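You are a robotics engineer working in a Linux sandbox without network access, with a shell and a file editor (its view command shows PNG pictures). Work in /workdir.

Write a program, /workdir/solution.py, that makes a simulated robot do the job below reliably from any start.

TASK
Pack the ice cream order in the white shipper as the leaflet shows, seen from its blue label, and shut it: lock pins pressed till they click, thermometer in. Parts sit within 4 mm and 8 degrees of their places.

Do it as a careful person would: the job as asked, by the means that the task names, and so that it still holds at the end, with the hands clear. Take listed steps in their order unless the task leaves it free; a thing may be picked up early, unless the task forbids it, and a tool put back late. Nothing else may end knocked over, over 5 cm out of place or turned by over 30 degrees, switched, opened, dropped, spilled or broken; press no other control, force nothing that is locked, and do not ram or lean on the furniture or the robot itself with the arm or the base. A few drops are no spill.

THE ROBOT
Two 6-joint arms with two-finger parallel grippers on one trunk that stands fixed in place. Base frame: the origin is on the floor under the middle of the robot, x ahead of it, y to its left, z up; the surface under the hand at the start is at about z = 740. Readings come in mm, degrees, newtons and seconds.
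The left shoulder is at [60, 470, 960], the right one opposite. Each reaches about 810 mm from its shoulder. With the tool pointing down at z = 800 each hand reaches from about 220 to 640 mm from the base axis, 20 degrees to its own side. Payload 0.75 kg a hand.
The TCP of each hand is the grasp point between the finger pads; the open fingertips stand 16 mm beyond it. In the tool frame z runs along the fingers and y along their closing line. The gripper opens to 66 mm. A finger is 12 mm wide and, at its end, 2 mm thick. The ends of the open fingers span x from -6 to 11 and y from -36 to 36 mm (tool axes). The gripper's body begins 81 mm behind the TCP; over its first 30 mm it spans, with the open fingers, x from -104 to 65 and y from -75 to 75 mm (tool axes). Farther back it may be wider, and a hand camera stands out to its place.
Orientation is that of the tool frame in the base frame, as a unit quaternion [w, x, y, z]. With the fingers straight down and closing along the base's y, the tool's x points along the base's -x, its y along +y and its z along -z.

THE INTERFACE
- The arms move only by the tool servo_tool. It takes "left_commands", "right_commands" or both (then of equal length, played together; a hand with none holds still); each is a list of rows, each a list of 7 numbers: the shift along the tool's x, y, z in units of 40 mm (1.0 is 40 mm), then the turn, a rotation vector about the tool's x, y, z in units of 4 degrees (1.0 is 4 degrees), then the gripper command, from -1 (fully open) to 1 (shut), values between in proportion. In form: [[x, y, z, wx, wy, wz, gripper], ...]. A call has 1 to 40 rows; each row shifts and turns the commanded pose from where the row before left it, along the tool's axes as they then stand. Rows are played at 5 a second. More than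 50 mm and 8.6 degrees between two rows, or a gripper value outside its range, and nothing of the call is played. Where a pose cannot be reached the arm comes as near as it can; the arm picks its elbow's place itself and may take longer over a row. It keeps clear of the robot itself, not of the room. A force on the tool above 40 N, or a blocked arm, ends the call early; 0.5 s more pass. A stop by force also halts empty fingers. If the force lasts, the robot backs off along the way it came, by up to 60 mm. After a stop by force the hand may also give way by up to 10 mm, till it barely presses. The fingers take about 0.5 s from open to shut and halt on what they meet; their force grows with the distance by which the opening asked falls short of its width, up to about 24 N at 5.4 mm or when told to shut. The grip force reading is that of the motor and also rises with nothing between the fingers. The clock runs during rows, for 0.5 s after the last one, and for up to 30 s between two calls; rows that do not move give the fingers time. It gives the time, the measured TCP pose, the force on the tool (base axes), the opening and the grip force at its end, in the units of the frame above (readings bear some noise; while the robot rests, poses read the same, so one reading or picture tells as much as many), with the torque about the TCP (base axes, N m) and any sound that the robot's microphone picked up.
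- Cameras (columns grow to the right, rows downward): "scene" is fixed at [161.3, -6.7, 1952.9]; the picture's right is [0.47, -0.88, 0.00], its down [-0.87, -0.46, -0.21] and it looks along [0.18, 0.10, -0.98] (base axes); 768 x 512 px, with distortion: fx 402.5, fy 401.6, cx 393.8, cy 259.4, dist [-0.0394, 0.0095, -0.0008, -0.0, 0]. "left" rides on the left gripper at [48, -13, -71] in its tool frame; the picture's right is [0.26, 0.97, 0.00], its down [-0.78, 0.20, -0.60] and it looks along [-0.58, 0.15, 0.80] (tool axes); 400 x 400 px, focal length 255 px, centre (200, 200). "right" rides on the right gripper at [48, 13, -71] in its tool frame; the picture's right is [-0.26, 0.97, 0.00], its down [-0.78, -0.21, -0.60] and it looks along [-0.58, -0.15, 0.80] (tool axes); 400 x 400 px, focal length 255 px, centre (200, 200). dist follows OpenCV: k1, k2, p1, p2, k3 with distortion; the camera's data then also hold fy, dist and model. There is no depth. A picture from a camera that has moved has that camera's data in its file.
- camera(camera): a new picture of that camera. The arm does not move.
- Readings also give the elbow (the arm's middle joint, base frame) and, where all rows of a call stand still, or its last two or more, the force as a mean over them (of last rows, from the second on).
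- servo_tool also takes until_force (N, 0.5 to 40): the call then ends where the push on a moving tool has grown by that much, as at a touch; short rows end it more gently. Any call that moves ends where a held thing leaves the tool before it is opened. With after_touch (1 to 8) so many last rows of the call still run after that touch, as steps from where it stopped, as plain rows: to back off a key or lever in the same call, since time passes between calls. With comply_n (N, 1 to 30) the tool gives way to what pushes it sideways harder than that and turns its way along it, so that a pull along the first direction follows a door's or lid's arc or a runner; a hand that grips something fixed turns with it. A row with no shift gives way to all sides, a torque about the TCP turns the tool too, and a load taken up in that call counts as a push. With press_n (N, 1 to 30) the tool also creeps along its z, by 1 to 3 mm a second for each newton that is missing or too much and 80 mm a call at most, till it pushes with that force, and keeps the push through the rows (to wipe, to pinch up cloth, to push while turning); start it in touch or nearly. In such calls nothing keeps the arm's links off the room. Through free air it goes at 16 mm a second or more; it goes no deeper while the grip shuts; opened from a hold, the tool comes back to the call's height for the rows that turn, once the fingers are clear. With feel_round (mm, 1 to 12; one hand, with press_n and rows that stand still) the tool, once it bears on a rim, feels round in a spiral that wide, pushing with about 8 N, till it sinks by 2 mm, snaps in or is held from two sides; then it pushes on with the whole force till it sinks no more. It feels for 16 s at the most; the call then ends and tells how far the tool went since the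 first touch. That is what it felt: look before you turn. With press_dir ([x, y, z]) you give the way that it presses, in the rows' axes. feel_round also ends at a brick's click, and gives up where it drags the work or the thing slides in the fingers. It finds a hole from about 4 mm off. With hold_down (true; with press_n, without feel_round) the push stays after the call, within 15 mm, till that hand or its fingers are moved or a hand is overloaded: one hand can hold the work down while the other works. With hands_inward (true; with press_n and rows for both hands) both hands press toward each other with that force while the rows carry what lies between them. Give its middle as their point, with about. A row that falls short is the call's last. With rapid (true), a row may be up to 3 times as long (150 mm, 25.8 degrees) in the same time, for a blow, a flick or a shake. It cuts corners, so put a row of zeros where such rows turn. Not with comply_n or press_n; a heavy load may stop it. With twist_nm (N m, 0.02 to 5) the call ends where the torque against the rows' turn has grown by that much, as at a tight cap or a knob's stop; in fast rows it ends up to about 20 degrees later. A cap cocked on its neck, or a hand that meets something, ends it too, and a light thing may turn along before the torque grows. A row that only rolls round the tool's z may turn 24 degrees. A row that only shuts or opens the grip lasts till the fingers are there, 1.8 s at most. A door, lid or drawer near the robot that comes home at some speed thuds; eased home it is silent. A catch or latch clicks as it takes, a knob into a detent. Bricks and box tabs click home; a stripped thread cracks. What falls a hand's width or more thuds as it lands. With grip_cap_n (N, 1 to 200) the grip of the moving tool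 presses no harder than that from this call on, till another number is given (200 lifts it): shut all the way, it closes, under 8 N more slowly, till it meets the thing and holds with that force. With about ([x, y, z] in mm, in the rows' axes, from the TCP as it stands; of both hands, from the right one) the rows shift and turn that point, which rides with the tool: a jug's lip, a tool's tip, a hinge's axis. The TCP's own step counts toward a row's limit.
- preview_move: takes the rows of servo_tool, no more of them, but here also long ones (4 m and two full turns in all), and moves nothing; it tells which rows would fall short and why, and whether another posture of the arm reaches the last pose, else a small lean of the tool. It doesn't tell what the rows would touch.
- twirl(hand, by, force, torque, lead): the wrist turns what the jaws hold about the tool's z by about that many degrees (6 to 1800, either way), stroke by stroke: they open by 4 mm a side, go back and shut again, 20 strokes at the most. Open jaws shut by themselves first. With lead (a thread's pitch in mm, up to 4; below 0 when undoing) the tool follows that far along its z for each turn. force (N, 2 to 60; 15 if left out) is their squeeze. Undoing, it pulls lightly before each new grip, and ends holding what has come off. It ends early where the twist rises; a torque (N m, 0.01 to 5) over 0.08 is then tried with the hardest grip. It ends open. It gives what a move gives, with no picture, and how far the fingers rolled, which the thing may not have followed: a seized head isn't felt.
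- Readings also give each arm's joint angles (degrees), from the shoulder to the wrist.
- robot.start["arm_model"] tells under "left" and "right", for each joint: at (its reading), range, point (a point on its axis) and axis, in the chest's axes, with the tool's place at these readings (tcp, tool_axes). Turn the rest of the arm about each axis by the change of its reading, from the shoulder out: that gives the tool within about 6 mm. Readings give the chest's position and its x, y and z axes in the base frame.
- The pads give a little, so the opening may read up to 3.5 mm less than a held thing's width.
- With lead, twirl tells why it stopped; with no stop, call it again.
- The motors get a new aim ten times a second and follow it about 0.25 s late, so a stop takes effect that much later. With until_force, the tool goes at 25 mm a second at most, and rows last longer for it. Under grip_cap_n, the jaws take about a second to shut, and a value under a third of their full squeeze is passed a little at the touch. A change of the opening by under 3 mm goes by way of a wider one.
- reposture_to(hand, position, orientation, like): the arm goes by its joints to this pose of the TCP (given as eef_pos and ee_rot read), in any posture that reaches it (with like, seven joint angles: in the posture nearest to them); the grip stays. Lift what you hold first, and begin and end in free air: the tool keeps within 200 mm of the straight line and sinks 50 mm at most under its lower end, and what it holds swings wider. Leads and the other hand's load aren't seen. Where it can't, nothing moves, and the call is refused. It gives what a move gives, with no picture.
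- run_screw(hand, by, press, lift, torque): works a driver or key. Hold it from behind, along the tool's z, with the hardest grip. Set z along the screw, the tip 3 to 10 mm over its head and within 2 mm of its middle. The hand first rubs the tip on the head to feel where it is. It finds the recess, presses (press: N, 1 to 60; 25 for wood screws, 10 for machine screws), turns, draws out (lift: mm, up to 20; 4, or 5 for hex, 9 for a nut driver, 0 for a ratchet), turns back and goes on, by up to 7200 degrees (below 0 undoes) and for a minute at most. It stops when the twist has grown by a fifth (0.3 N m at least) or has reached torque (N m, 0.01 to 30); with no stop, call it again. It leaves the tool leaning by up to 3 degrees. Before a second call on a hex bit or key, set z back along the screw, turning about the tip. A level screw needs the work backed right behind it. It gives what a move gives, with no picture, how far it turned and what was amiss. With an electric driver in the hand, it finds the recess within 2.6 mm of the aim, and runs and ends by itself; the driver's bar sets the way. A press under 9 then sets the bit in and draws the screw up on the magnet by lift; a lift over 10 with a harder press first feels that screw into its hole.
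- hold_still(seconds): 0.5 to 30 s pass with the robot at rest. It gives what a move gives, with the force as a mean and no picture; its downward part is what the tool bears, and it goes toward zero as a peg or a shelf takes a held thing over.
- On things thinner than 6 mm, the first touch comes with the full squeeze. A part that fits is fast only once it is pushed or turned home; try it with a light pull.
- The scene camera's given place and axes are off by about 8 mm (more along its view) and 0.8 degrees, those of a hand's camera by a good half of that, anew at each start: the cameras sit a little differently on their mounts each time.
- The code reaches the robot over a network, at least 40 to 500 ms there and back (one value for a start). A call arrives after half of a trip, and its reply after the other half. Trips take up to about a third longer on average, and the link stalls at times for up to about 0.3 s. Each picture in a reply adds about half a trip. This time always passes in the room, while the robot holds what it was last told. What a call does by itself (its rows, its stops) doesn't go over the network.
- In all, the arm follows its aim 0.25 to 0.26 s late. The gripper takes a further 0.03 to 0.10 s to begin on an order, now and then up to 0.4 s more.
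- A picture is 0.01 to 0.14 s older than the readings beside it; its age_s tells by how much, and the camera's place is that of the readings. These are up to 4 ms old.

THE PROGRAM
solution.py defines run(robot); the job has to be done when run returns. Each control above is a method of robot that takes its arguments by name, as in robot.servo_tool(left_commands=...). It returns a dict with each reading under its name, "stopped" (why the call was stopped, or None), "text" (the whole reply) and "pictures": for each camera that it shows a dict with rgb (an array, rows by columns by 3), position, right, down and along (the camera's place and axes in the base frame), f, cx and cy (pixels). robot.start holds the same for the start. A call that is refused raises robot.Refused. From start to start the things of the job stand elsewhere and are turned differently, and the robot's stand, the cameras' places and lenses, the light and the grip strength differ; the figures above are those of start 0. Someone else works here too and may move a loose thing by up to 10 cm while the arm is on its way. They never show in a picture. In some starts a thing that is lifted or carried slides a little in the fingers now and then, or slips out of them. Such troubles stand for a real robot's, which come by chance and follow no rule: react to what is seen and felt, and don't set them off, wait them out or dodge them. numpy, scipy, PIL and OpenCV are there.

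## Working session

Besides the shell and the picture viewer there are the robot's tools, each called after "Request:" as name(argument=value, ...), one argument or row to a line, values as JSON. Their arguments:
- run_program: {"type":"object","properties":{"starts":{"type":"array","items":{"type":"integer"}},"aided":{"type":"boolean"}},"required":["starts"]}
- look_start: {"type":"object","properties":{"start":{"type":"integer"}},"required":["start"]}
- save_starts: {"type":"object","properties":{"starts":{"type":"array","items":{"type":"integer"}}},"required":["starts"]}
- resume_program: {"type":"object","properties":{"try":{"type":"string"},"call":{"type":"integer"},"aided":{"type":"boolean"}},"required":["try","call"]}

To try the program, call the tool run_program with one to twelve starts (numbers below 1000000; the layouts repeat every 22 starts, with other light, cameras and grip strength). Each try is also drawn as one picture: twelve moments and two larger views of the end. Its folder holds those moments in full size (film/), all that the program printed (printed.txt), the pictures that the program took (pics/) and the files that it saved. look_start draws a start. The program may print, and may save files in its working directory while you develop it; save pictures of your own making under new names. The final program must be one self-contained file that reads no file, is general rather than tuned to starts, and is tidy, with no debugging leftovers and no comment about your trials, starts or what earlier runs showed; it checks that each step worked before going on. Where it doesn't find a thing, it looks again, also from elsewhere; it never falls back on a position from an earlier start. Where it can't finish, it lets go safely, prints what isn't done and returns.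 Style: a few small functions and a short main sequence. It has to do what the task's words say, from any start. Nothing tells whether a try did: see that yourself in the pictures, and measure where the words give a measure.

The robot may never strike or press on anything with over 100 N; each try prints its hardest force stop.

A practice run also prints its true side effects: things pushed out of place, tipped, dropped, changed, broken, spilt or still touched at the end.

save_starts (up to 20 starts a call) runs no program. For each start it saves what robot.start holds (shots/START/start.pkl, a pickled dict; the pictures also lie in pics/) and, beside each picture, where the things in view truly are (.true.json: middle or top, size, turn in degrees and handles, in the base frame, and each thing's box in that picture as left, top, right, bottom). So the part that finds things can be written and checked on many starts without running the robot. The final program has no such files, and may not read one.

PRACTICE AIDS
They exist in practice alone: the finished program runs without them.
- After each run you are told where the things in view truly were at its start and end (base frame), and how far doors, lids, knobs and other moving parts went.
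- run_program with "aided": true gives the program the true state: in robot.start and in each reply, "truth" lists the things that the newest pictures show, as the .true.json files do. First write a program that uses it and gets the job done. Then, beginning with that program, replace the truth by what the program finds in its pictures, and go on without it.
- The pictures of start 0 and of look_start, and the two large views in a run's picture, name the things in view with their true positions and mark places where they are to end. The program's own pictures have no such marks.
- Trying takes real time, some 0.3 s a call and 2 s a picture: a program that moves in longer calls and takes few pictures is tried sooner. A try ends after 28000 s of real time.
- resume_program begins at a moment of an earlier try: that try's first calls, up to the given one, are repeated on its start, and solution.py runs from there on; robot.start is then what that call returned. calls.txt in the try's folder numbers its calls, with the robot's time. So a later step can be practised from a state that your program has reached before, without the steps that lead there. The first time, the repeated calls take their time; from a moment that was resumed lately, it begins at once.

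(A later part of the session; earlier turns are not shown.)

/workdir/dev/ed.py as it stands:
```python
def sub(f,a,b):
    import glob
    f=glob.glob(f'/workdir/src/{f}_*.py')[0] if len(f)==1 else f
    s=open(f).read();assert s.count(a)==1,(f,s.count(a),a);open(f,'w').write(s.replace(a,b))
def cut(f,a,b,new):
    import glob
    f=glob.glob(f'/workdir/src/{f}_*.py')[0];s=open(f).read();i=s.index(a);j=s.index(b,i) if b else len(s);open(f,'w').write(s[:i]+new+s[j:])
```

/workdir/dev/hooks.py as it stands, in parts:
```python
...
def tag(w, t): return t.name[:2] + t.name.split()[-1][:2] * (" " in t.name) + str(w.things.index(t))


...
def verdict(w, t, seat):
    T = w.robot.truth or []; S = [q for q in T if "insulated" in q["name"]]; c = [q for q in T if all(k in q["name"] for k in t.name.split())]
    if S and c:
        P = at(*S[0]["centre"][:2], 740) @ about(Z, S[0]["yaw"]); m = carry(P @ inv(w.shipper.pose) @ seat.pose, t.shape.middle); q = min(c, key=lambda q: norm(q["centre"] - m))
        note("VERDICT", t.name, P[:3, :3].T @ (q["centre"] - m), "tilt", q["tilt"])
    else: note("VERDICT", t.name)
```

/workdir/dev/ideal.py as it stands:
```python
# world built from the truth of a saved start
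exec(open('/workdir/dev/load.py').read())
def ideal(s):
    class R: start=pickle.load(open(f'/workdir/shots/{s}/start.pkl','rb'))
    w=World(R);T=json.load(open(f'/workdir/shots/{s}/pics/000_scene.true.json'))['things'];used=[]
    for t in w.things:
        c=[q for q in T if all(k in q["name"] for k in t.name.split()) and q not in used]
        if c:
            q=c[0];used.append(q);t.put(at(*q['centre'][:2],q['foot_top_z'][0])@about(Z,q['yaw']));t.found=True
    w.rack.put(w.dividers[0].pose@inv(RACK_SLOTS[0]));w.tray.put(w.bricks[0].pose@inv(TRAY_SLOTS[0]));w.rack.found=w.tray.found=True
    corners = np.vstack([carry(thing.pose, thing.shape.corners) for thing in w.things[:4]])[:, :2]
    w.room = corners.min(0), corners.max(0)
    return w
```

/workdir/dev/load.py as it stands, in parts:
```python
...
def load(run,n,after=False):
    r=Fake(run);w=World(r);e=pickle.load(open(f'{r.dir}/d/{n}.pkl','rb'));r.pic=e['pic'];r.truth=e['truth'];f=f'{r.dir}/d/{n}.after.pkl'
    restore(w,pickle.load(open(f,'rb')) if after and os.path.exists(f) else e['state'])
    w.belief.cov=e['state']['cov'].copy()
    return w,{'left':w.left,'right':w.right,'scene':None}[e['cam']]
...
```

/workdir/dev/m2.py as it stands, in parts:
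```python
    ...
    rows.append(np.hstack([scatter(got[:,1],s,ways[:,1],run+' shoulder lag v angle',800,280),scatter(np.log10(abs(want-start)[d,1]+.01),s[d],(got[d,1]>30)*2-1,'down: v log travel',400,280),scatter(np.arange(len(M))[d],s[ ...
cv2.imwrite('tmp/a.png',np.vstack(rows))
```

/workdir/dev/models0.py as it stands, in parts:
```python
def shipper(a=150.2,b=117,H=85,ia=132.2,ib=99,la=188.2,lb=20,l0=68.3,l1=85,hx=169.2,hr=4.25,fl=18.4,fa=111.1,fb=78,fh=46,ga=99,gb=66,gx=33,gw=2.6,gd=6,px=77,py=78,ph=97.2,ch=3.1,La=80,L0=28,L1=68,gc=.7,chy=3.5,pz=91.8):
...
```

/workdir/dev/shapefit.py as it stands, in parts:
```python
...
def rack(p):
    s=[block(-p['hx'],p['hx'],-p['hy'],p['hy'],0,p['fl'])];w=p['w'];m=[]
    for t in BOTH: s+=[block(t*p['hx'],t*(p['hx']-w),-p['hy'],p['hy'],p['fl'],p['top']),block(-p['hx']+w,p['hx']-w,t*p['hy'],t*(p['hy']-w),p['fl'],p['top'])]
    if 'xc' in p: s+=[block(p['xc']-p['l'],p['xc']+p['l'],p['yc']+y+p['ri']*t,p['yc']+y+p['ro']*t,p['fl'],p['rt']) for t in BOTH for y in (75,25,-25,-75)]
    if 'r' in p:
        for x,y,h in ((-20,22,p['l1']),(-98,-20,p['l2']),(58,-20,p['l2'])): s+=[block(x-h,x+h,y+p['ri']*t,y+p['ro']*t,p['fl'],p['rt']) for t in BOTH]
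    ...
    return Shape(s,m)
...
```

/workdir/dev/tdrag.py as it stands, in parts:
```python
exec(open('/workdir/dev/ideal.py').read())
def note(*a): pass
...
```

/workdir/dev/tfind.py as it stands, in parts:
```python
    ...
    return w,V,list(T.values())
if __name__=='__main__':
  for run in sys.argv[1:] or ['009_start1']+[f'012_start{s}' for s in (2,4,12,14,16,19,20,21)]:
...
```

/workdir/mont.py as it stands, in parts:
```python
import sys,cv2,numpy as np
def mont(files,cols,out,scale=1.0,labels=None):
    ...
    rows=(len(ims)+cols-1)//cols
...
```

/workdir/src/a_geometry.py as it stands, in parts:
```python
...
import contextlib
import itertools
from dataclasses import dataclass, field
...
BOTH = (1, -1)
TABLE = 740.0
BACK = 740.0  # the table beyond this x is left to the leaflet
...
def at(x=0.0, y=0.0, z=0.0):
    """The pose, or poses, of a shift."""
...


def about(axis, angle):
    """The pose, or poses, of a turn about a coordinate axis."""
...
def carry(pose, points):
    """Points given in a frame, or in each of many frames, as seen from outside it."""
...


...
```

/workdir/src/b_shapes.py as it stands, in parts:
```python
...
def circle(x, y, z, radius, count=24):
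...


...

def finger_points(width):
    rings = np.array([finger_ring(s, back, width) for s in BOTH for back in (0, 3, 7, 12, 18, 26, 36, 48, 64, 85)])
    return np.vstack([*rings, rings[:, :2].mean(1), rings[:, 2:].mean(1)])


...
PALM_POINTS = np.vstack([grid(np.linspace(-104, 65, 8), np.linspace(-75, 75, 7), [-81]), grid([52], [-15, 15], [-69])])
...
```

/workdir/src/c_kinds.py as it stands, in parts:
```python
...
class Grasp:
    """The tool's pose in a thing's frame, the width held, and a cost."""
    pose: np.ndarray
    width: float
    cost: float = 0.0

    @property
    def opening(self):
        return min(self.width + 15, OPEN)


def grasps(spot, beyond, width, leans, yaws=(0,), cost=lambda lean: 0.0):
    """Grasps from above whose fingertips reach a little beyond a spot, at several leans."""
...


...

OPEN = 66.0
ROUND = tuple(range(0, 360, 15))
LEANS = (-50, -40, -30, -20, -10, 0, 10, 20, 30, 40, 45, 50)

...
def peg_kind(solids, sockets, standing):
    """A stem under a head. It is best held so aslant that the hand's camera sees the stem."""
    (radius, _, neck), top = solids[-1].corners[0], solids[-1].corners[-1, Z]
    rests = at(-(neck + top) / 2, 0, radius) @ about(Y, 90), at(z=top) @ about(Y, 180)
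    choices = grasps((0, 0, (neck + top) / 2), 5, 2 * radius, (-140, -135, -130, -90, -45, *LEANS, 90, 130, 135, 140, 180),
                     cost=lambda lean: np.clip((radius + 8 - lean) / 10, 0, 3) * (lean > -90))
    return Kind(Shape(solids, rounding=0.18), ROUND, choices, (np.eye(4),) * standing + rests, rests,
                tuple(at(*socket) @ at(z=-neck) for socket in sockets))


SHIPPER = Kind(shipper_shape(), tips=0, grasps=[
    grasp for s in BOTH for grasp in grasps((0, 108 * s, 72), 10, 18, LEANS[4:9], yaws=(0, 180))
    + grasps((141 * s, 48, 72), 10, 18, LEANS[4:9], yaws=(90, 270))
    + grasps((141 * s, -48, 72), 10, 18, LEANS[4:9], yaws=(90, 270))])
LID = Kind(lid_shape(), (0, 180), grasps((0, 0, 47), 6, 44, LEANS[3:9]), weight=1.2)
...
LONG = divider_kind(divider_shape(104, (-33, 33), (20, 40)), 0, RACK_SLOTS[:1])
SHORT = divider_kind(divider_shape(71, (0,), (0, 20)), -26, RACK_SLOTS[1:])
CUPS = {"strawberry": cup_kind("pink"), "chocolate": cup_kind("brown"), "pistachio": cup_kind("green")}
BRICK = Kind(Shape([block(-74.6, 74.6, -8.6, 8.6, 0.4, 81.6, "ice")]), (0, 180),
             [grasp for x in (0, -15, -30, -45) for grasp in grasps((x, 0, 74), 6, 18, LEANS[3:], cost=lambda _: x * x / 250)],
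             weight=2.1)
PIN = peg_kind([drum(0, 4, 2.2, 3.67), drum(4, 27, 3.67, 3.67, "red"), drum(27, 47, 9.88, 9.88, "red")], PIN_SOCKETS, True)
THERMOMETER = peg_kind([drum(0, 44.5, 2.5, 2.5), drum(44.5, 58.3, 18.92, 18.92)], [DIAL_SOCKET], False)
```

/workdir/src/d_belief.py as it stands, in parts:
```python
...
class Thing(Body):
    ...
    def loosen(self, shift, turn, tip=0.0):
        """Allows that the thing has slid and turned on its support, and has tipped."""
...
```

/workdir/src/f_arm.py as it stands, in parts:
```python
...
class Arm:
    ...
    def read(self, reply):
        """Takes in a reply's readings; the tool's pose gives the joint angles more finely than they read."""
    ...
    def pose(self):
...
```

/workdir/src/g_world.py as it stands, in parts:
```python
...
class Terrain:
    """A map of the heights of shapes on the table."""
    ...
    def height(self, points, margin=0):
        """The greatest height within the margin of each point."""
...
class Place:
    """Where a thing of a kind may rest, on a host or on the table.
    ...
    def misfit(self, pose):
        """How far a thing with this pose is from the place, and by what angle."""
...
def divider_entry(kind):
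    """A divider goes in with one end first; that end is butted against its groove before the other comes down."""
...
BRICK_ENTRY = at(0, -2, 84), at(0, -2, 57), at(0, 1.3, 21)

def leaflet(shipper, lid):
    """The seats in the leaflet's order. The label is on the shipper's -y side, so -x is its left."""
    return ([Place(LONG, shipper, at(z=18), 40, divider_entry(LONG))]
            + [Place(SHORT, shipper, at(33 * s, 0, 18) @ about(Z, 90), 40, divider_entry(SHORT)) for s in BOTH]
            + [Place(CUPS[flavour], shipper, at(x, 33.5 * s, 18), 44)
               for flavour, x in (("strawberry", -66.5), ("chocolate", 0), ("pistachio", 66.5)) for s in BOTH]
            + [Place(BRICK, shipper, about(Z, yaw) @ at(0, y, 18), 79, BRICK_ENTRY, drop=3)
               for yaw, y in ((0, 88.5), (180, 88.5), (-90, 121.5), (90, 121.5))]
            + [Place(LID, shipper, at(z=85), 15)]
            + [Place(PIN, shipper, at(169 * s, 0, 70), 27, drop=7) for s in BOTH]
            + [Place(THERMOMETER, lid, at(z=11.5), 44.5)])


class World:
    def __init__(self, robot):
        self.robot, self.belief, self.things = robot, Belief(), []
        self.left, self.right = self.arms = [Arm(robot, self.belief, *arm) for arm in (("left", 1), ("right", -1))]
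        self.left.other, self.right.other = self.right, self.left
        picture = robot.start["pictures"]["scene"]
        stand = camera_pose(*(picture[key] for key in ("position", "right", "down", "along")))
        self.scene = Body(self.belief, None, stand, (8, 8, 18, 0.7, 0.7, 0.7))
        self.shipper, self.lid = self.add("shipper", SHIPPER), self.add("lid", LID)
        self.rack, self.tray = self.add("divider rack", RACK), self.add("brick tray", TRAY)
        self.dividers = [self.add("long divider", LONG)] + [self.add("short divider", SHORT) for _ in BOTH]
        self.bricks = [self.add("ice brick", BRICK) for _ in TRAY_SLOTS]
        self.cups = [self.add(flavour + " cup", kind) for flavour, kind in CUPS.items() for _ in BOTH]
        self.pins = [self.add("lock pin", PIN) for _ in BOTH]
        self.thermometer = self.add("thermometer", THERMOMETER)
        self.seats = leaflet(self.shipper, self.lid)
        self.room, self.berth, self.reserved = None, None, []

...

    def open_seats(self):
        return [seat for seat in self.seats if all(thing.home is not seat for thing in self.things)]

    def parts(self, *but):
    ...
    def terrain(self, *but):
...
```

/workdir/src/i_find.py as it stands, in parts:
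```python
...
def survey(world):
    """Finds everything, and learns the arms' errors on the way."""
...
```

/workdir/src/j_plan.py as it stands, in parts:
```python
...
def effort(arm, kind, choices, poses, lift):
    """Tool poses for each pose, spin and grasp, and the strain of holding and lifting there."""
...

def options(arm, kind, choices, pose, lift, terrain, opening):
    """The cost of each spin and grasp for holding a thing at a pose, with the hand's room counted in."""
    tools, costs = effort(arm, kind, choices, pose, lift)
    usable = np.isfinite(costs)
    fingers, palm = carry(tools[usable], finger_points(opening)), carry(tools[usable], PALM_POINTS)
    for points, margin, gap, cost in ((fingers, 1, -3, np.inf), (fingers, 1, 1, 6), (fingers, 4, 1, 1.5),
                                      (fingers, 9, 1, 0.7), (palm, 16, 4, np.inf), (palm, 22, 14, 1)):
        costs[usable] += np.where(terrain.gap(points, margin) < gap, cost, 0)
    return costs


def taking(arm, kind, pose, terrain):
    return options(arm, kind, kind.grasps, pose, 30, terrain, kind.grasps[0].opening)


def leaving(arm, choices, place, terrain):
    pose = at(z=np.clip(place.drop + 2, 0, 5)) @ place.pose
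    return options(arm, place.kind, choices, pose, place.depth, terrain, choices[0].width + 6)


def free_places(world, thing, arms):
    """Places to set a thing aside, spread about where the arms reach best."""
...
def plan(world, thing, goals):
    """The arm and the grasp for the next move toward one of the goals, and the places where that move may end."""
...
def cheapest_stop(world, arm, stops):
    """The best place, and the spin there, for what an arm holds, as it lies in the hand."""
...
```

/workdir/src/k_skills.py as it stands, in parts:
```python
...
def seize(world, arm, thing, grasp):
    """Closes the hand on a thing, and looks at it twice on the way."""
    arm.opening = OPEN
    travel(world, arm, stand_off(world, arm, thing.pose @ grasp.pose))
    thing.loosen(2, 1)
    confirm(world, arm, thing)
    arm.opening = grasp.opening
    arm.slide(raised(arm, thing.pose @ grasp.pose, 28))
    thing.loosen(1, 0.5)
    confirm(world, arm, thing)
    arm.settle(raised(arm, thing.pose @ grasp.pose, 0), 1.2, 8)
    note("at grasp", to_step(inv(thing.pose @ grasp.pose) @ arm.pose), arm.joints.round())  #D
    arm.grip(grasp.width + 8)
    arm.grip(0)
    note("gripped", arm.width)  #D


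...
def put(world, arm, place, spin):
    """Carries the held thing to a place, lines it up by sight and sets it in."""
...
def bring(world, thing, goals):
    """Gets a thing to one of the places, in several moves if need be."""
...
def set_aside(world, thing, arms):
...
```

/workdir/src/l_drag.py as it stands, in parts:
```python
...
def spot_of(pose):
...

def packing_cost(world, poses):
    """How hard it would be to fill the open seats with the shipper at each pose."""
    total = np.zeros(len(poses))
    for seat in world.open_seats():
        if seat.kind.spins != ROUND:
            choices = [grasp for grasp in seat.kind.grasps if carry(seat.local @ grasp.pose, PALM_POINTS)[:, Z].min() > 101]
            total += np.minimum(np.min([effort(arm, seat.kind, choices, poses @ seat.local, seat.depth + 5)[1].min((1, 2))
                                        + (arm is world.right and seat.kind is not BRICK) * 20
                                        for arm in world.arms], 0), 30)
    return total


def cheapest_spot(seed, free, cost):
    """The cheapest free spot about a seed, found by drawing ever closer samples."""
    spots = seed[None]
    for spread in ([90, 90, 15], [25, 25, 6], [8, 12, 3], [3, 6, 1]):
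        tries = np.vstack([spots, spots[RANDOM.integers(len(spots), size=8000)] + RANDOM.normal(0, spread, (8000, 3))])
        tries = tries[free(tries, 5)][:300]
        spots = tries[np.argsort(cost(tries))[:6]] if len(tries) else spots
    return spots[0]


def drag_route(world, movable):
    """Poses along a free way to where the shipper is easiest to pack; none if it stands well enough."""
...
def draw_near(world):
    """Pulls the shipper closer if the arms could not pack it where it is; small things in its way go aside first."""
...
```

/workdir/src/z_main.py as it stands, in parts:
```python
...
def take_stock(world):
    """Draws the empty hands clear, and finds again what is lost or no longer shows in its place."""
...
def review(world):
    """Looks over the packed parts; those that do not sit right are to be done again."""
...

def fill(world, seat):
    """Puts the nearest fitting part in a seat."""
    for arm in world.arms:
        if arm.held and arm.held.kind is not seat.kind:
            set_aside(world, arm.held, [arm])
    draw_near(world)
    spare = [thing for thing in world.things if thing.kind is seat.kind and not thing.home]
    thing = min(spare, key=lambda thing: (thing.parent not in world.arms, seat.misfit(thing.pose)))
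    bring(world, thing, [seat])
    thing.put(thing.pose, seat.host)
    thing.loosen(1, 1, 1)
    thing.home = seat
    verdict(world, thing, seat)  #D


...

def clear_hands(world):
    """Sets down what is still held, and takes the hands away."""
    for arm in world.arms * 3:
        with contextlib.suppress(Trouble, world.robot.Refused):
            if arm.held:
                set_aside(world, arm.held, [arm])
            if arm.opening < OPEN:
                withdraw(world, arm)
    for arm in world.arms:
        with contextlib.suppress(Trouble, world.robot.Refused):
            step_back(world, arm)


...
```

```bash
cd /workdir && cat > dev/tplan.py <<'EOF'
# plans the whole job on ideal worlds
exec(open('/workdir/dev/ideal.py').read())
def note(*a): pass
def fake_bring(w,t,goals):
    out=''
    for k in range(5):
        try: arm,g,stops=plan(w,t,goals)
        except Trouble as e: return out+'FAIL'
        c0=taking(arm,t.kind,t.pose,w.terrain(t)).min()
        t.put(arm.pose@inv(g.pose),arm);arm.held,arm.grasp=t,g
        try: p,spin=cheapest_stop(w,arm,stops)
        except Trouble: arm.held=None;t.put(goals[0].pose);return out+'FAIL2'
        c=leaving(arm,[g],p,w.terrain()).min();arm.held=None;t.put(p.pose@spin,p.host)
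        out+='%s%d/%d'%(arm.name[0].upper(),c0,c)
        if p in goals: return out
    return out+'LOOP'
for s in map(int,sys.argv[1:] or range(22)):
    t0=time.time();w=ideal(s);w.room[1][X]=BACK;print(s,end=' ')
    T=json.load(open(f'/workdir/shots/{s}/pics/000_scene.true.json'))['things'];q=[q for q in T if 'therm' in q['name']][0];th=w.thermometer
    if q['tilt']>170: th.put(at(*q['centre'][:2],TABLE)@THERMOMETER.rests[1])
    elif q['tilt']>80: P=about(Z,q['yaw'])@THERMOMETER.rests[0];th.put(at(*(q['centre']-carry(P,th.shape.middle)))@P)
    for p,k in zip(w.pins,PIN.sockets):
        if not p.found: p.put(w.rack.pose@k);p.found=True
    for seat in w.seats:
        if not w.berth:
            for k in range(3):
                small=[t for t in w.cups+w.pins+[th] if t.found];r=drag_route(w,small)
                if r:
                    w.reserved=[(SHIPPER.shape,p) for p in r];sw=Terrain(w.reserved)
                    for t in small:
                        if sw.height(carry(t.pose,t.shape.corners),10).max()>TABLE: print('aside',tag(w,t),fake_bring(w,t,free_places(w,t,w.arms)),end=' ')
                    w.reserved=[];w.shipper.put(r[-1]);print('drag',spot_of(r[-1]).round(),end=' ')
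                else: break
            w.berth=1
        sp=[t for t in w.things if t.kind is seat.kind and not t.home and t.found]
        if not sp: continue
        t=min(sp,key=lambda t:seat.misfit(t.pose));print(tag(w,t)[:2],fake_bring(w,t,[seat]),end=' ');t.put(seat.pose,seat.host);t.home=seat
    print('%ds'%(time.time()-t0),flush=True)
EOF
(timeout 550 python dev/tplan.py 0 1 3 4 5 6 7 8 > tmp/p1.txt 2>&1 &  timeout 550 python dev/tplan.py 11 12 14 15 16 17 19 20 > tmp/p2.txt 2>&1; wait); cat tmp/p1.txt tmp/p2.txt | cut -c1-420 | head -40
```

```text
0 drag [520. 192. -88.] lo L0/0 sh L0/0 sh L0/0 st R0/0L0/1 st R0/0L0/0 ch L0/1 ch R0/0L0/1 pi L0/1 pi R0/0L0/1 ic R0/0L0/1 ic R0/0L0/1 ic R0/0L0/0 ic R0/0L0/1 li L0/0 lo R0/1 lo L0/0 th L0/0 19s
1 drag [576. 233. -81.] lo L0/0 sh L0/0 sh L0/0 st R0/0L0/1 st R0/0L0/2 ch L0/1 ch R0/0L0/1 pi L0/1 pi R0/0L0/1 ic R2/2L1/2 ic R0/1L0/0 ic R0/0L0/1 ic R0/0L0/0 li L0/0 lo L0/9 lo L0/0 th L0/0L0/3L0/0 24s
3 drag [518. 235. -85.] lo L0/0 sh L0/0 sh L0/0 st L1/1 st R0/0L1/2 ch L0/1 ch R0/0L0/0 pi L0/1 pi R0/0L0/1 ic R0/0L0/0 ic R0/0L0/0 ic R0/0L0/1 ic R0/0L0/0 li L0/0 lo L0/1 lo L0/0 th L1/0 19s
4 aside th19 L10/11 drag [587. 277. 104.] lo L0/0 sh L0/0 sh L0/0 st L0/2 st R0/0L0/1 ch R0/0L0/1 ch R0/0L0/1 pi L0/0 pi R0/0L0/1 ic R2/1L0/0 ic R0/1L0/2 ic R0/0L1/0 ic R0/0L0/1 li L0/0 lo L0/0 lo L0/9 th L0/1L0/3L0/0 22s
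5 drag [574. 231. -82.] lo L0/0 sh L0/0 sh L0/0 st L0/1 st R0/0L0/2 ch R0/0L0/1 ch R0/0L0/2 pi L0/1 pi R0/0L0/1 ic R2/2L1/2 ic R0/1L1/0 ic R0/0L0/1 ic R0/0L0/0 li L0/0 lo L0/9 lo L0/0 th L0/3L0/3L0/0 20s
6 aside th19 FAIL drag [588. 331. -75.] lo L0/0 sh L0/0 sh L0/0 st L1/1 st R0/0L0/0 ch L0/0 ch L0/1 pi L0/0 pi L0/1 ic L1/2 ic L3/2 ic R2/1L0/0 ic R0/1L0/0 li L0/0 lo L0/3 lo L0/0 th FAIL 12s
7 lo L0/0 sh L0/0 sh L0/0 st L0/1 st R0/0L0/1 ch L0/0 ch R0/0L0/1 pi L0/0 pi L1/2 ic L1/1 ic R0/1L0/0 ic R0/0L0/0 ic R0/0L0/0 li L0/0 lo L0/0 lo L0/0 th L0/0 12s
8 drag [571. 272. -83.] lo L0/0 sh L0/0 sh L0/0 st L1/1 st R0/0L0/0 ch L0/1 ch R1/0L0/0 pi L0/0 pi L1/4 ic R2/2L0/2 ic R0/1L1/0 ic R0/0L1/0 ic R0/0L1/0 li L0/0 lo L0/1 lo L0/0 th L0/0 21s
11 aside th19 L3/0 drag [570. 276. -83.] lo L0/0 sh L0/0 sh L0/0 st L0/1 st R0/0L0/0 ch L0/1 ch R0/0L0/1 pi L0/0 pi R0/0L0/1 ic R2/2L0/2 ic R0/1L1/0 ic R0/0L1/0 ic R0/0L1/0 li L0/0 lo L0/1 lo L0/0 th L2/1L0/3L0/0 23s
12 drag [575. 337. -81.] lo L0/0 sh L0/0 sh L0/0 st L0/0 st L1/2 ch L0/1 ch R0/0L0/0 pi L0/0 pi L0/1 ic L1/2 ic L3/2 ic R2/1L0/0 ic R0/1L0/0 li L0/0 lo L0/1 lo L0/0 th L10/1L0/3L0/0 18s
14 drag [573. 283. -82.] lo L0/0 sh L0/0 sh L0/0 st L0/1 st R0/0L0/1 ch R0/0L0/0 ch R0/0L0/1 pi L0/0 pi R0/0L0/1 ic R2/2L0/2 ic R1/1L0/0 ic R0/0L0/0 ic R0/0L0/0 li L0/0 lo L0/3 lo L0/0 th L1/0L0/3L0/0 19s
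15 aside th19 L9/0 drag [579. 307. -77.] lo L0/0 sh L0/0 sh L0/0 st L0/1 st R0/0L0/0 ch L0/1 ch R0/0L0/1 pi L0/0 pi L1/3 ic R2/2L0/1 ic R0/1L0/0 ic R0/0L1/0 ic R0/0L1/0 li L0/0 lo L0/1 lo L0/0 th L8/2L1/0 19s
16 drag [522.  94. -83.] lo L0/0 sh L0/0 sh L0/0 st FAIL st FAIL ch FAIL ch FAIL pi L1/3 pi R0/1 ic R0/0L4/2 ic R0/1 ic R0/1 ic R0/0L4/2 li L0/0 lo R0/1 lo L0/0 th L0/1L0/3L0/0 17s
17 lo L0/0 sh L0/0 sh L0/0 st L0/1 st R0/0L0/0 ch L0/0 ch R0/0L0/0 pi L0/0 pi R0/0L0/0 ic L1/1 ic R0/1L0/0 ic R0/0L0/0 ic R0/0L0/0 li L0/0 lo L0/1 lo L0/0 th L0/1L0/3L0/0 15s
19 drag [570. 258. -84.] lo L0/0 sh L0/0 sh L0/0 st L0/1 st R0/0L0/0 ch L0/1 ch R0/0L0/2 pi L0/1 pi R0/0L0/1 ic R2/2L1/2 ic R0/1L1/0 ic R0/0L0/0 ic R0/0L0/0 li L0/0 lo L0/2 lo L0/0 th L0/2L0/0 16s
20 drag [578. 302. -77.] lo L0/0 sh L0/0 sh L0/0 st R0/0L0/1 st R0/0L0/0 ch L0/1 ch R0/0L0/1 pi L0/1 pi R0/0L0/1 ic R2/2L0/1 ic R0/1L0/0 ic R0/0L1/0 ic R0/0L1/0 li L0/0 lo L0/1 lo L0/0 th L0/3L1/0 26s
```

```bash
cd /workdir && cat > dev/tmap.py <<'EOF'
exec(open('/workdir/dev/ideal.py').read())
def topview(w,places=(),s=.45):
    h=w.terrain().grown[0];im=cv2.applyColorMap(np.clip(h.astype(int)*2+(h>0)*40,0,255).astype(np.uint8),cv2.COLORMAP_JET)
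    for p in places: cv2.circle(im,tuple((p.pose[:2,3]-Terrain.CORNER).astype(int)),5,(255,255,255),-1)
    for y in (470,-470):
        for r in (600,700): cv2.circle(im,(60-100,y+900),r,(255,255,255),1)
    cv2.rectangle(im,tuple((w.room[0]-Terrain.CORNER).astype(int)),tuple((w.room[1]-Terrain.CORNER).astype(int)),(0,255,255),1)
    im=im[380:1780,100:700].transpose(1,0,2)[::-1,::-1]
    return cv2.resize(im.copy(),None,fx=s,fy=s,interpolation=cv2.INTER_AREA)
def world(s):
    w=ideal(s);w.room[1][X]=BACK
    T=json.load(open(f'/workdir/shots/{s}/pics/000_scene.true.json'))['things'];q=[q for q in T if 'therm' in q['name']][0];th=w.thermometer
    if q['tilt']>170: th.put(at(*q['centre'][:2],TABLE)@THERMOMETER.rests[1])
    elif q['tilt']>80: P=about(Z,q['yaw'])@THERMOMETER.rests[0];th.put(at(*(q['centre']-carry(P,th.shape.middle)))@P)
    return w
if __name__=='__main__':
    ims=[];S=sys.argv[1:]
    for s in S:
        w=world(int(s));ims.append(topview(w,free_places(w,w.cups[0],w.arms)))
    mont(ims,2,'tmp/a.png',1,S)
EOF
python dev/tmap.py 0 1 4 6 12 15 16 11
```

```text
(no output)
```

View /workdir/tmp/a.png

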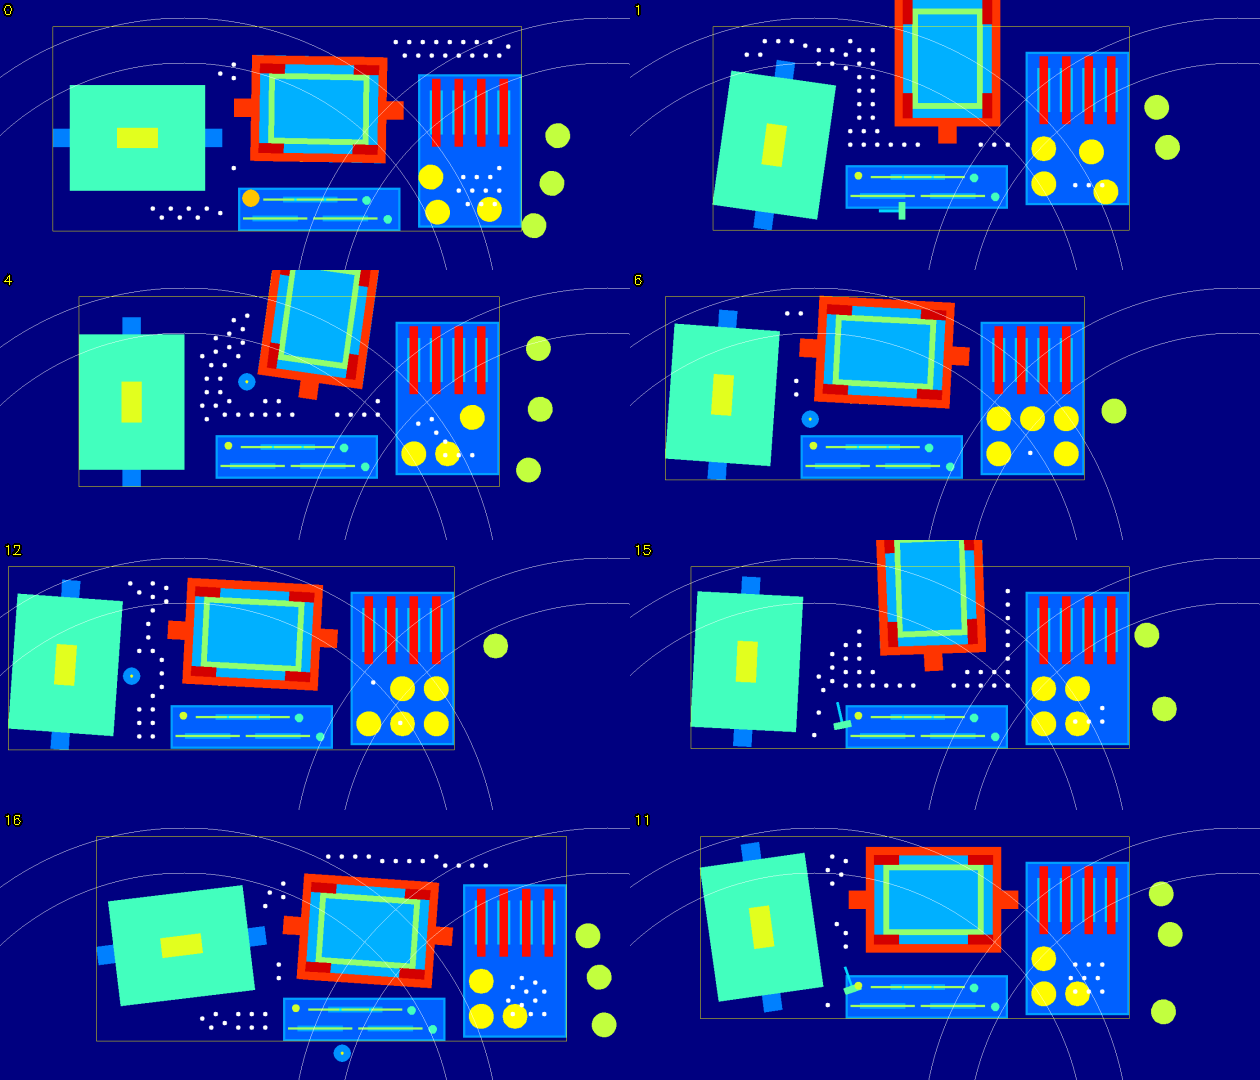

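```bash
cd /workdir && cat dev/leaf.py | head -20; ls tmp | head -40
```

```text
exec(open('/workdir/dev/load.py').read())
ims=[];lab=[]
for s in range(24):
    st=pickle.load(open(f'shots/{s}/start.pkl','rb'));p=st['pictures']['scene']
    T=json.load(open(f'shots/{s}/pics/000_scene.true.json'))['things'];L=[t for t in T if 'long' in t['name']][0]['centre']
    class C: pose=camera_pose(*(p[k] for k in ("position","right","down","along")))
    v=View(p,C,[]);c=v.project(np.array([[803+L[0]-356,440+L[1]-190,860.]]))[0]
    rgb=cv2.undistort(np.ascontiguousarray(p['rgb']),v.lens,np.array(p['dist'],float))
    ims.append(cv2.resize(cv2.getRectSubPix(rgb[:,:,::-1].copy(),(170,150),tuple(c)),None,fx=2,fy=2,interpolation=cv2.INTER_CUBIC));lab.append(str(s))
mont(ims,6,'/workdir/tmp/a.png',1,lab)
1.txt
2.txt
Ms.pkl
V005_start10.pkl
V005_start7.pkl
a.png
b.png
cal004_start9.pkl
cal008_start15.pkl
cal008_start17.pkl
cal008_start8.pkl
e.py
fing.pkl
fing2.pkl
m0.png
m1.png
m2.png
m3.png
o1
o2
p1.txt
p2.txt
z_survey.py
```

```bash
cd /workdir && cat > tmp/e.py <<'EOF'
import glob,json,cv2,numpy as np
best=[]
for f in glob.glob('/workdir/runs/00*/pics/*left.json'):
    j=json.load(open(f))
    a=j.get('along') or j.get('camera',{}).get('along')
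    if a is None: print(list(j)[:12]);break
    best.append((a[0],f))
best.sort(reverse=True);print(best[:6])
from mont import mont
mont([cv2.imread(f[:-4]+'png')[::-1,::-1].copy() for _,f in best[:4]],2,'tmp/a.png',1.5)
EOF
PYTHONPATH=. python tmp/e.py | cut -c1-600
```

```text
Traceback (most recent call last):
  File "/workdir/tmp/e.py", line 1, in <module>
    import glob,json,cv2,numpy as np
ModuleNotFoundError: No module named 'cv2'
```

View /workdir/tmp/a.png

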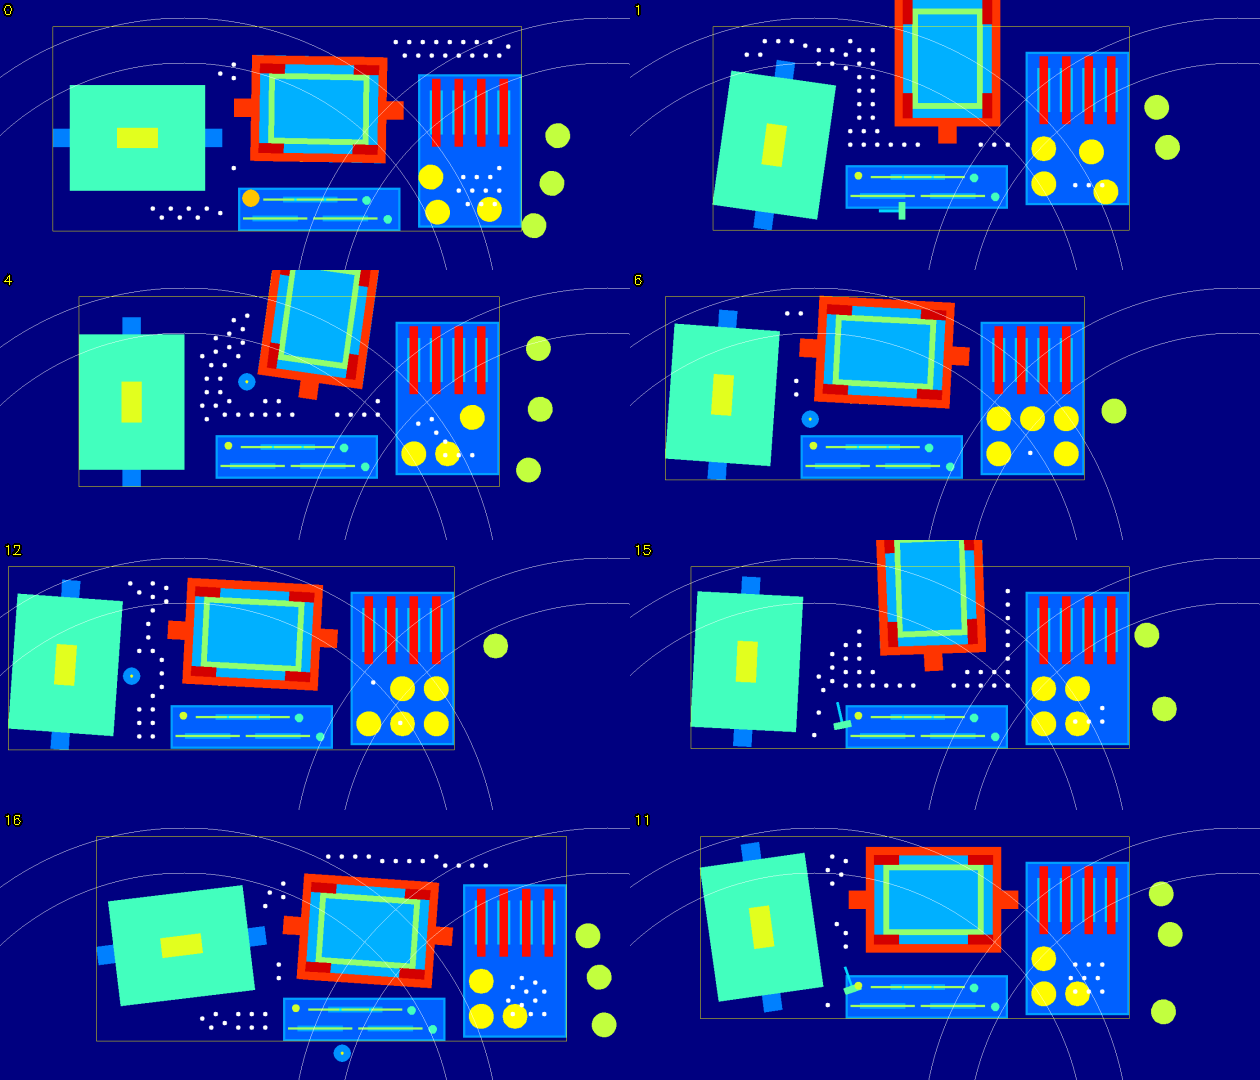

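```bash
cd /workdir && rm tmp/a.png; sed -i '1i import sys;sys.path.insert(0,"/workdir")' tmp/e.py; sed -i 's/best\[:4\]/best[:2]/' tmp/e.py; python tmp/e.py | cut -c1-600
```

```text
[(0.8924, '/workdir/runs/009_start1/pics/056_left.json'), (0.8392, '/workdir/runs/005_start7/pics/051_left.json'), (0.8367, '/workdir/runs/005_start10/pics/049_left.json'), (0.7921, '/workdir/runs/004_start9/pics/050_left.json'), (0.79, '/workdir/runs/004_start9/pics/059_left.json'), (0.785, '/workdir/runs/008_start8/pics/011_left.json')]
```

View /workdir/tmp/a.png

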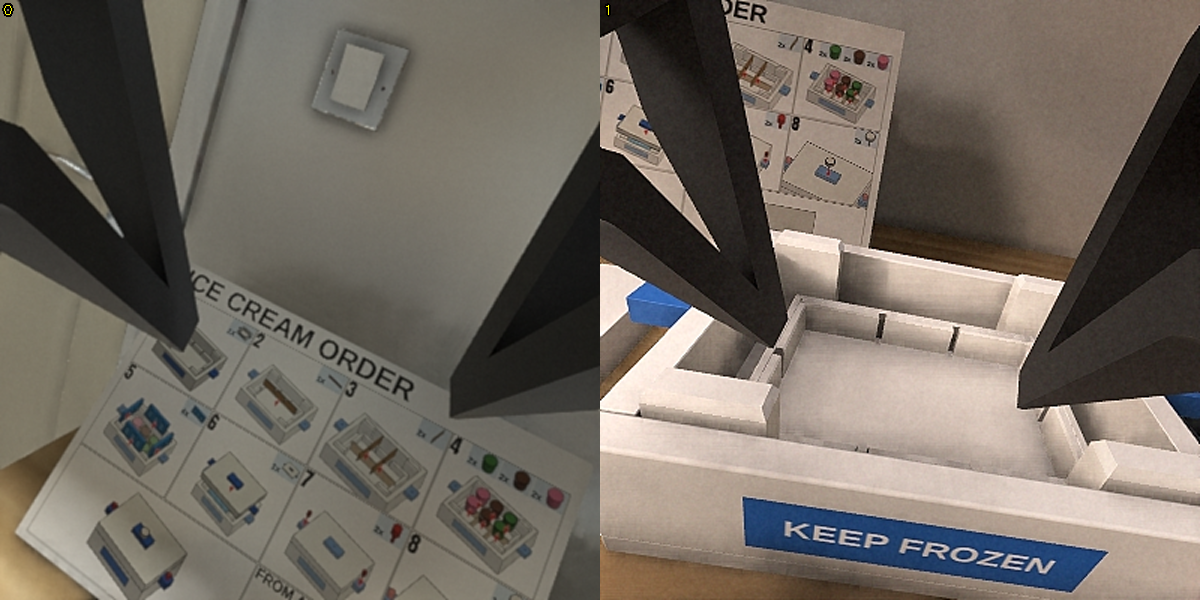

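```bash
cd /workdir && cat > tmp/e.py <<'EOF'
exec(open('/workdir/dev/ed.py').read())
cut('g','def leaflet(','class World:','''def leaflet(shipper, lid):
    """The seats of each of the leaflet's steps. The label is on the shipper's -y side, so -x is its left."""
    return [[Place(LONG, shipper, at(z=18), 40, divider_entry(LONG))],
            [Place(SHORT, shipper, at(33 * s, 0, 18) @ about(Z, 90), 40, divider_entry(SHORT)) for s in BOTH],
            [Place(CUPS[flavour], shipper, at(x, 33.5 * s, 18), 44)
             for flavour, x in (("strawberry", -66.5), ("chocolate", 0), ("pistachio", 66.5)) for s in BOTH],
            [Place(BRICK, shipper, about(Z, yaw) @ at(0, y, 18), 79, BRICK_ENTRY, drop=3)
             for yaw, y in ((0, 88.5), (180, 88.5), (-90, 121.5), (90, 121.5))],
            [Place(LID, shipper, at(z=85), 15)],
            [Place(PIN, shipper, at(169 * s, 0, 70), 27, drop=7) for s in BOTH],
            [Place(THERMOMETER, lid, at(z=11.5), 44.5)]]


''')
sub('g','''        self.seats = leaflet(self.shipper, self.lid)
''','''        self.steps = leaflet(self.shipper, self.lid)
        self.seats = sum(self.steps, [])
''')
sub('g','''    def open_seats(self):
        return [seat for seat in self.seats if all(thing.home is not seat for thing in self.things)]
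''','''    def open_seats(self, among=None):
        return [seat for seat in among or self.seats if all(thing.home is not seat for thing in self.things)]
''')
cut('z','def fill(','def clear_hands','''def fill(world, seats):
    """Puts the part that is nearest to hand in one of the seats."""
    for arm in world.arms:
        if arm.held and all(seat.kind is not arm.held.kind for seat in seats):
            set_aside(world, arm.held, [arm])
    draw_near(world)
    spare = [thing for thing in world.things if not thing.home and any(seat.kind is thing.kind for seat in seats)]
    thing = min(spare, key=lambda thing: (thing.parent not in world.arms, abs(thing.middle - world.shipper.middle)[Y]))
    seat = min((seat for seat in seats if seat.kind is thing.kind), key=lambda seat: seat.misfit(thing.pose))
    bring(world, thing, [seat])
    thing.put(thing.pose, seat.host)
    thing.loosen(1, 1, 1)
    thing.home = seat
    verdict(world, thing, seat)  #D


def advance(world):
    """Does the next bit of the job; tells whether all is done and checked."""
    if not world.room:
        survey(world)
    take_stock(world)
    for seats in filter(None, map(world.open_seats, world.steps)):
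        if seats[0].kind is not LID or world.lid.parent or review(world):
            fill(world, seats)
        return False
    return review(world)


''')
cut('j','def options(','    for points, margin, gap','''def options(arm, kind, choices, pose, lift, terrain, slack):
    """The cost of each spin and grasp for holding a thing at a pose, with room for the hand opened by the slack."""
    tools, costs = effort(arm, kind, choices, pose, lift)
    usable = np.isfinite(costs)
    spread = np.array([finger_points(min(grasp.width + slack, OPEN)) for grasp in choices])
    fingers, palm = carry(tools[usable], spread[np.nonzero(usable)[-1]]), carry(tools[usable], PALM_POINTS)
''')
sub('j','terrain, kind.grasps[0].opening)','terrain, SLACK)')
sub('j','terrain, choices[0].width + 6)','terrain, 6)')
sub('b','def finger_points(width):','@functools.cache\ndef finger_points(width):')
sub('a','import itertools','import functools\nimport itertools')
sub('c','''    cost: float = 0.0

    @property
    def opening(self):
        return min(self.width + 15, OPEN)
''','''    cost: float = 0.0
''')
sub('c','OPEN = 66.0\n','OPEN = 66.0\nSLACK = 15.0  # how much wider than a thing the fingers are as they near it\n')
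sub('k','arm.opening = grasp.opening','arm.opening = min(grasp.width + SLACK, OPEN)')
sub('c','''(lean > -90))
''','''(lean > -90))
    choices += grasps((0, 0, 12), 6, 2 * solids[0].corners[-1, X] / np.cos(np.radians(15)), (-160, 160, 180), cost=lambda _: 3)
''')
sub('c','2 * solids[0].corners[-1, X] / np.cos(np.radians(15))','np.ptp(solids[0].corners[:, X])')
cut('l','def packing_cost(','def cheapest_spot','''def packing_cost(world, poses):
    """How hard it would be to fill the open seats with the shipper at each pose."""
    total = np.zeros(len(poses))
    for seat in world.open_seats():
        if seat.kind in (LONG, SHORT, BRICK, LID, PIN):
            choices = [grasp for grasp in seat.kind.grasps
                       if carry(seat.local @ grasp.pose, PALM_POINTS)[:, Z].min() > 101 and (seat.kind is BRICK or not grasp.cost)]
            arms = world.arms if seat.kind in (BRICK, PIN) else [world.left]
            costs = [effort(arm, seat.kind, choices, poses @ seat.local, seat.depth + 5)[1].min((1, 2)) for arm in arms]
            total += np.minimum(np.min(costs, 0), 30)
    return total


''')
sub('/workdir/dev/tplan.py','''    for seat in w.seats:
        if not w.berth:''','''    while w.open_seats():
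        seats=next(filter(None,map(w.open_seats,w.steps)))
        if not w.berth:''')
sub('/workdir/dev/tplan.py','''        sp=[t for t in w.things if t.kind is seat.kind and not t.home and t.found]
        if not sp: continue
        t=min(sp,key=lambda t:seat.misfit(t.pose));''','''        sp=[t for t in w.things if any(t.kind is seat.kind for seat in seats) and not t.home]
        t=min(sp,key=lambda t:abs(t.middle-w.shipper.middle)[Y]);seat=min((k for k in seats if k.kind is t.kind),key=lambda k:k.misfit(t.pose))
        if not t.found: t.home=seat;continue
        ''')
sub('/workdir/dev/tplan.py',"out+='%s%d/%d'%(arm.name[0].upper(),c0,c)","out+='%s%d/%d'%(arm.name[0].upper(),c0,c)+('(%d,%s)'%(np.degrees(np.arctan2(g.pose[Z,X]*-1,-g.pose[Z,Z])),'H' if p.host else round(p.pose[Z,Z])))*(t.kind is THERMOMETER)")
EOF
python tmp/e.py
(timeout 550 python dev/tplan.py 0 1 4 5 6 2 > tmp/p1.txt 2>&1 &  timeout 550 python dev/tplan.py 11 12 15 16 21 9 > tmp/p2.txt 2>&1; wait); cat tmp/p1.txt tmp/p2.txt | sed 's/lo L0.0 sh L0.0 sh L0.0//' | cut -c1-420 | head -40
```

```text
0 drag [519. 192. -89.]  ch L0/1 pi L0/1 st R0/0L0/0 ch R0/0L0/0 pi R0/0L0/0 st R0/0L0/1 ic R0/0L0/0 ic R0/0L0/1 ic R0/0L0/1 ic R0/0L0/1 li L0/0 lo R0/1 lo L0/0 th L0/0(9,H) 21s
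1 drag [576. 233. -81.]  ch L0/1 pi L0/1 st R0/0L0/1 st R0/0L0/1 ch R0/0L0/1 pi R0/0L0/1 ic R2/2L0/1 ic R0/1L0/0 ic R0/0L1/2 ic R0/0L0/0 li L0/0 lo L0/9 lo L0/0 th L0/0(90,0)L0/3(50,H)L0/0(9,H) 27s
4 aside th19 L1/0(-180,-1) drag [570. 275.  97.]  pi L0/0 st L0/2 pi R0/0L0/1 ch R0/0L0/1 st R0/0L0/0 ch R0/0L0/1 ic R2/1L1/0 ic R0/1L1/0 ic R0/0L0/2 ic R0/0L1/0 li L0/0 lo L0/1 lo L0/0 th L0/1(-130,0)L0/3(50,H)L0/0(9,H) 26s
5 drag [575. 232. -82.]  pi L0/1 st L0/2 pi L1/3 st R0/0L0/1 ch R0/0L0/1 ch R0/0L0/1 ic R2/2L0/1 ic R0/1L1/0 ic R0/0L1/2 ic R0/0L0/0 li L0/0 lo L0/9 lo L0/0 th L0/3(140,0)L0/3(50,H)L0/0(9,H) 27s
6 aside th19 L1/0(-180,-1) drag [574. 339. -82.]  ch L0/0 pi L0/0 pi L0/1 st L1/2 ch L0/1 st R0/0L0/0 ic L1/0 ic L3/2 ic R2/1L0/2 ic R0/1L0/0 li L0/0 lo L0/1 lo L0/0 th R0/2(140,0)L2/3(45,H)L0/0(9,H) 25s
2 drag [517. 234. -85.]  ch L0/2 st L1/2 pi R0/0L0/1 ch R0/0L0/0 pi R0/0L0/0 st R0/0L0/0 ic R0/0L0/0 ic R0/0L0/0 ic R0/0L0/1 ic R0/0L0/1 li L0/0 lo L0/1 lo L0/0 th L1/0(9,H) 21s
11 aside th19 L3/0(90,0) drag [569. 275. -84.]  ch L0/1 pi L0/1 st L0/2 st R0/0L0/1 ch R0/0L0/1 pi R0/0L0/0 ic R2/1L1/0 ic R0/1L1/0 ic R0/0L0/2 ic R0/0L1/0 li L0/0 lo L0/3 lo L0/0 th L2/1(-130,0)L0/3(50,H)L0/0(9,H) 23s
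12 drag [573. 341. -83.]  pi L0/0 st L0/0 pi L0/1 st L1/1 ch L0/1 ch R0/0L0/0 ic L1/0 ic L3/2 ic R2/1L1/2 ic R0/1L0/0 li L0/0 lo L0/1 lo L0/0 th L1/1(-130,0)L0/3(50,H)L0/0(9,H) 17s
15 aside th19 L9/0(-89,0) drag [576. 307. -78.]  ch L0/1 pi L0/1 st L0/2 pi R0/0L0/0 ch R0/0L0/1 st R0/0L0/1 ic R2/1L0/0 ic R0/1L0/0 ic R0/0L0/1 ic R0/0L1/0 li L0/0 lo L0/1 lo L0/0 th L8/2(-49,H)L1/0(9,H) 31s
16 drag [521.  94. -83.]  ch FAIL pi R0/1 st R0/0L1/2L0/0 ch R0/0L1/2L0/1 st R0/0L1/2L0/1 pi R0/0L1/2L0/1 ic R0/1 ic R0/1 ic R0/0L4/2 ic R0/0L4/2 li L0/0 lo R0/1 lo L0/0 th L0/1(-130,0)L0/3(50,H)L0/0(9,H) 32s
21 drag [516. 242. -85.] lo L0/0 sh L0/0 pi L0/0 pi R0/0L0/0 ch R0/0L0/0 st R0/0L0/1 st R0/0L0/0 ch R0/0L0/0 ic R0/0L0/0 ic R0/0L0/1 ic R0/0L0/1 ic R0/0L0/1 li L0/0 lo L0/1 lo L0/0 th L1/0(9,H) 27s
9 drag [516. 251. -84.]  ch L0/2 pi L0/1 st L1/2 pi R0/0L0/0 st R0/0L0/0 ch R0/0L0/0 ic R0/0L0/0 ic R0/0L0/0 ic R0/0L0/1 ic R0/0L0/1 li L0/0 lo L0/1 lo L0/0 th L1/0(9,H) 26s
```

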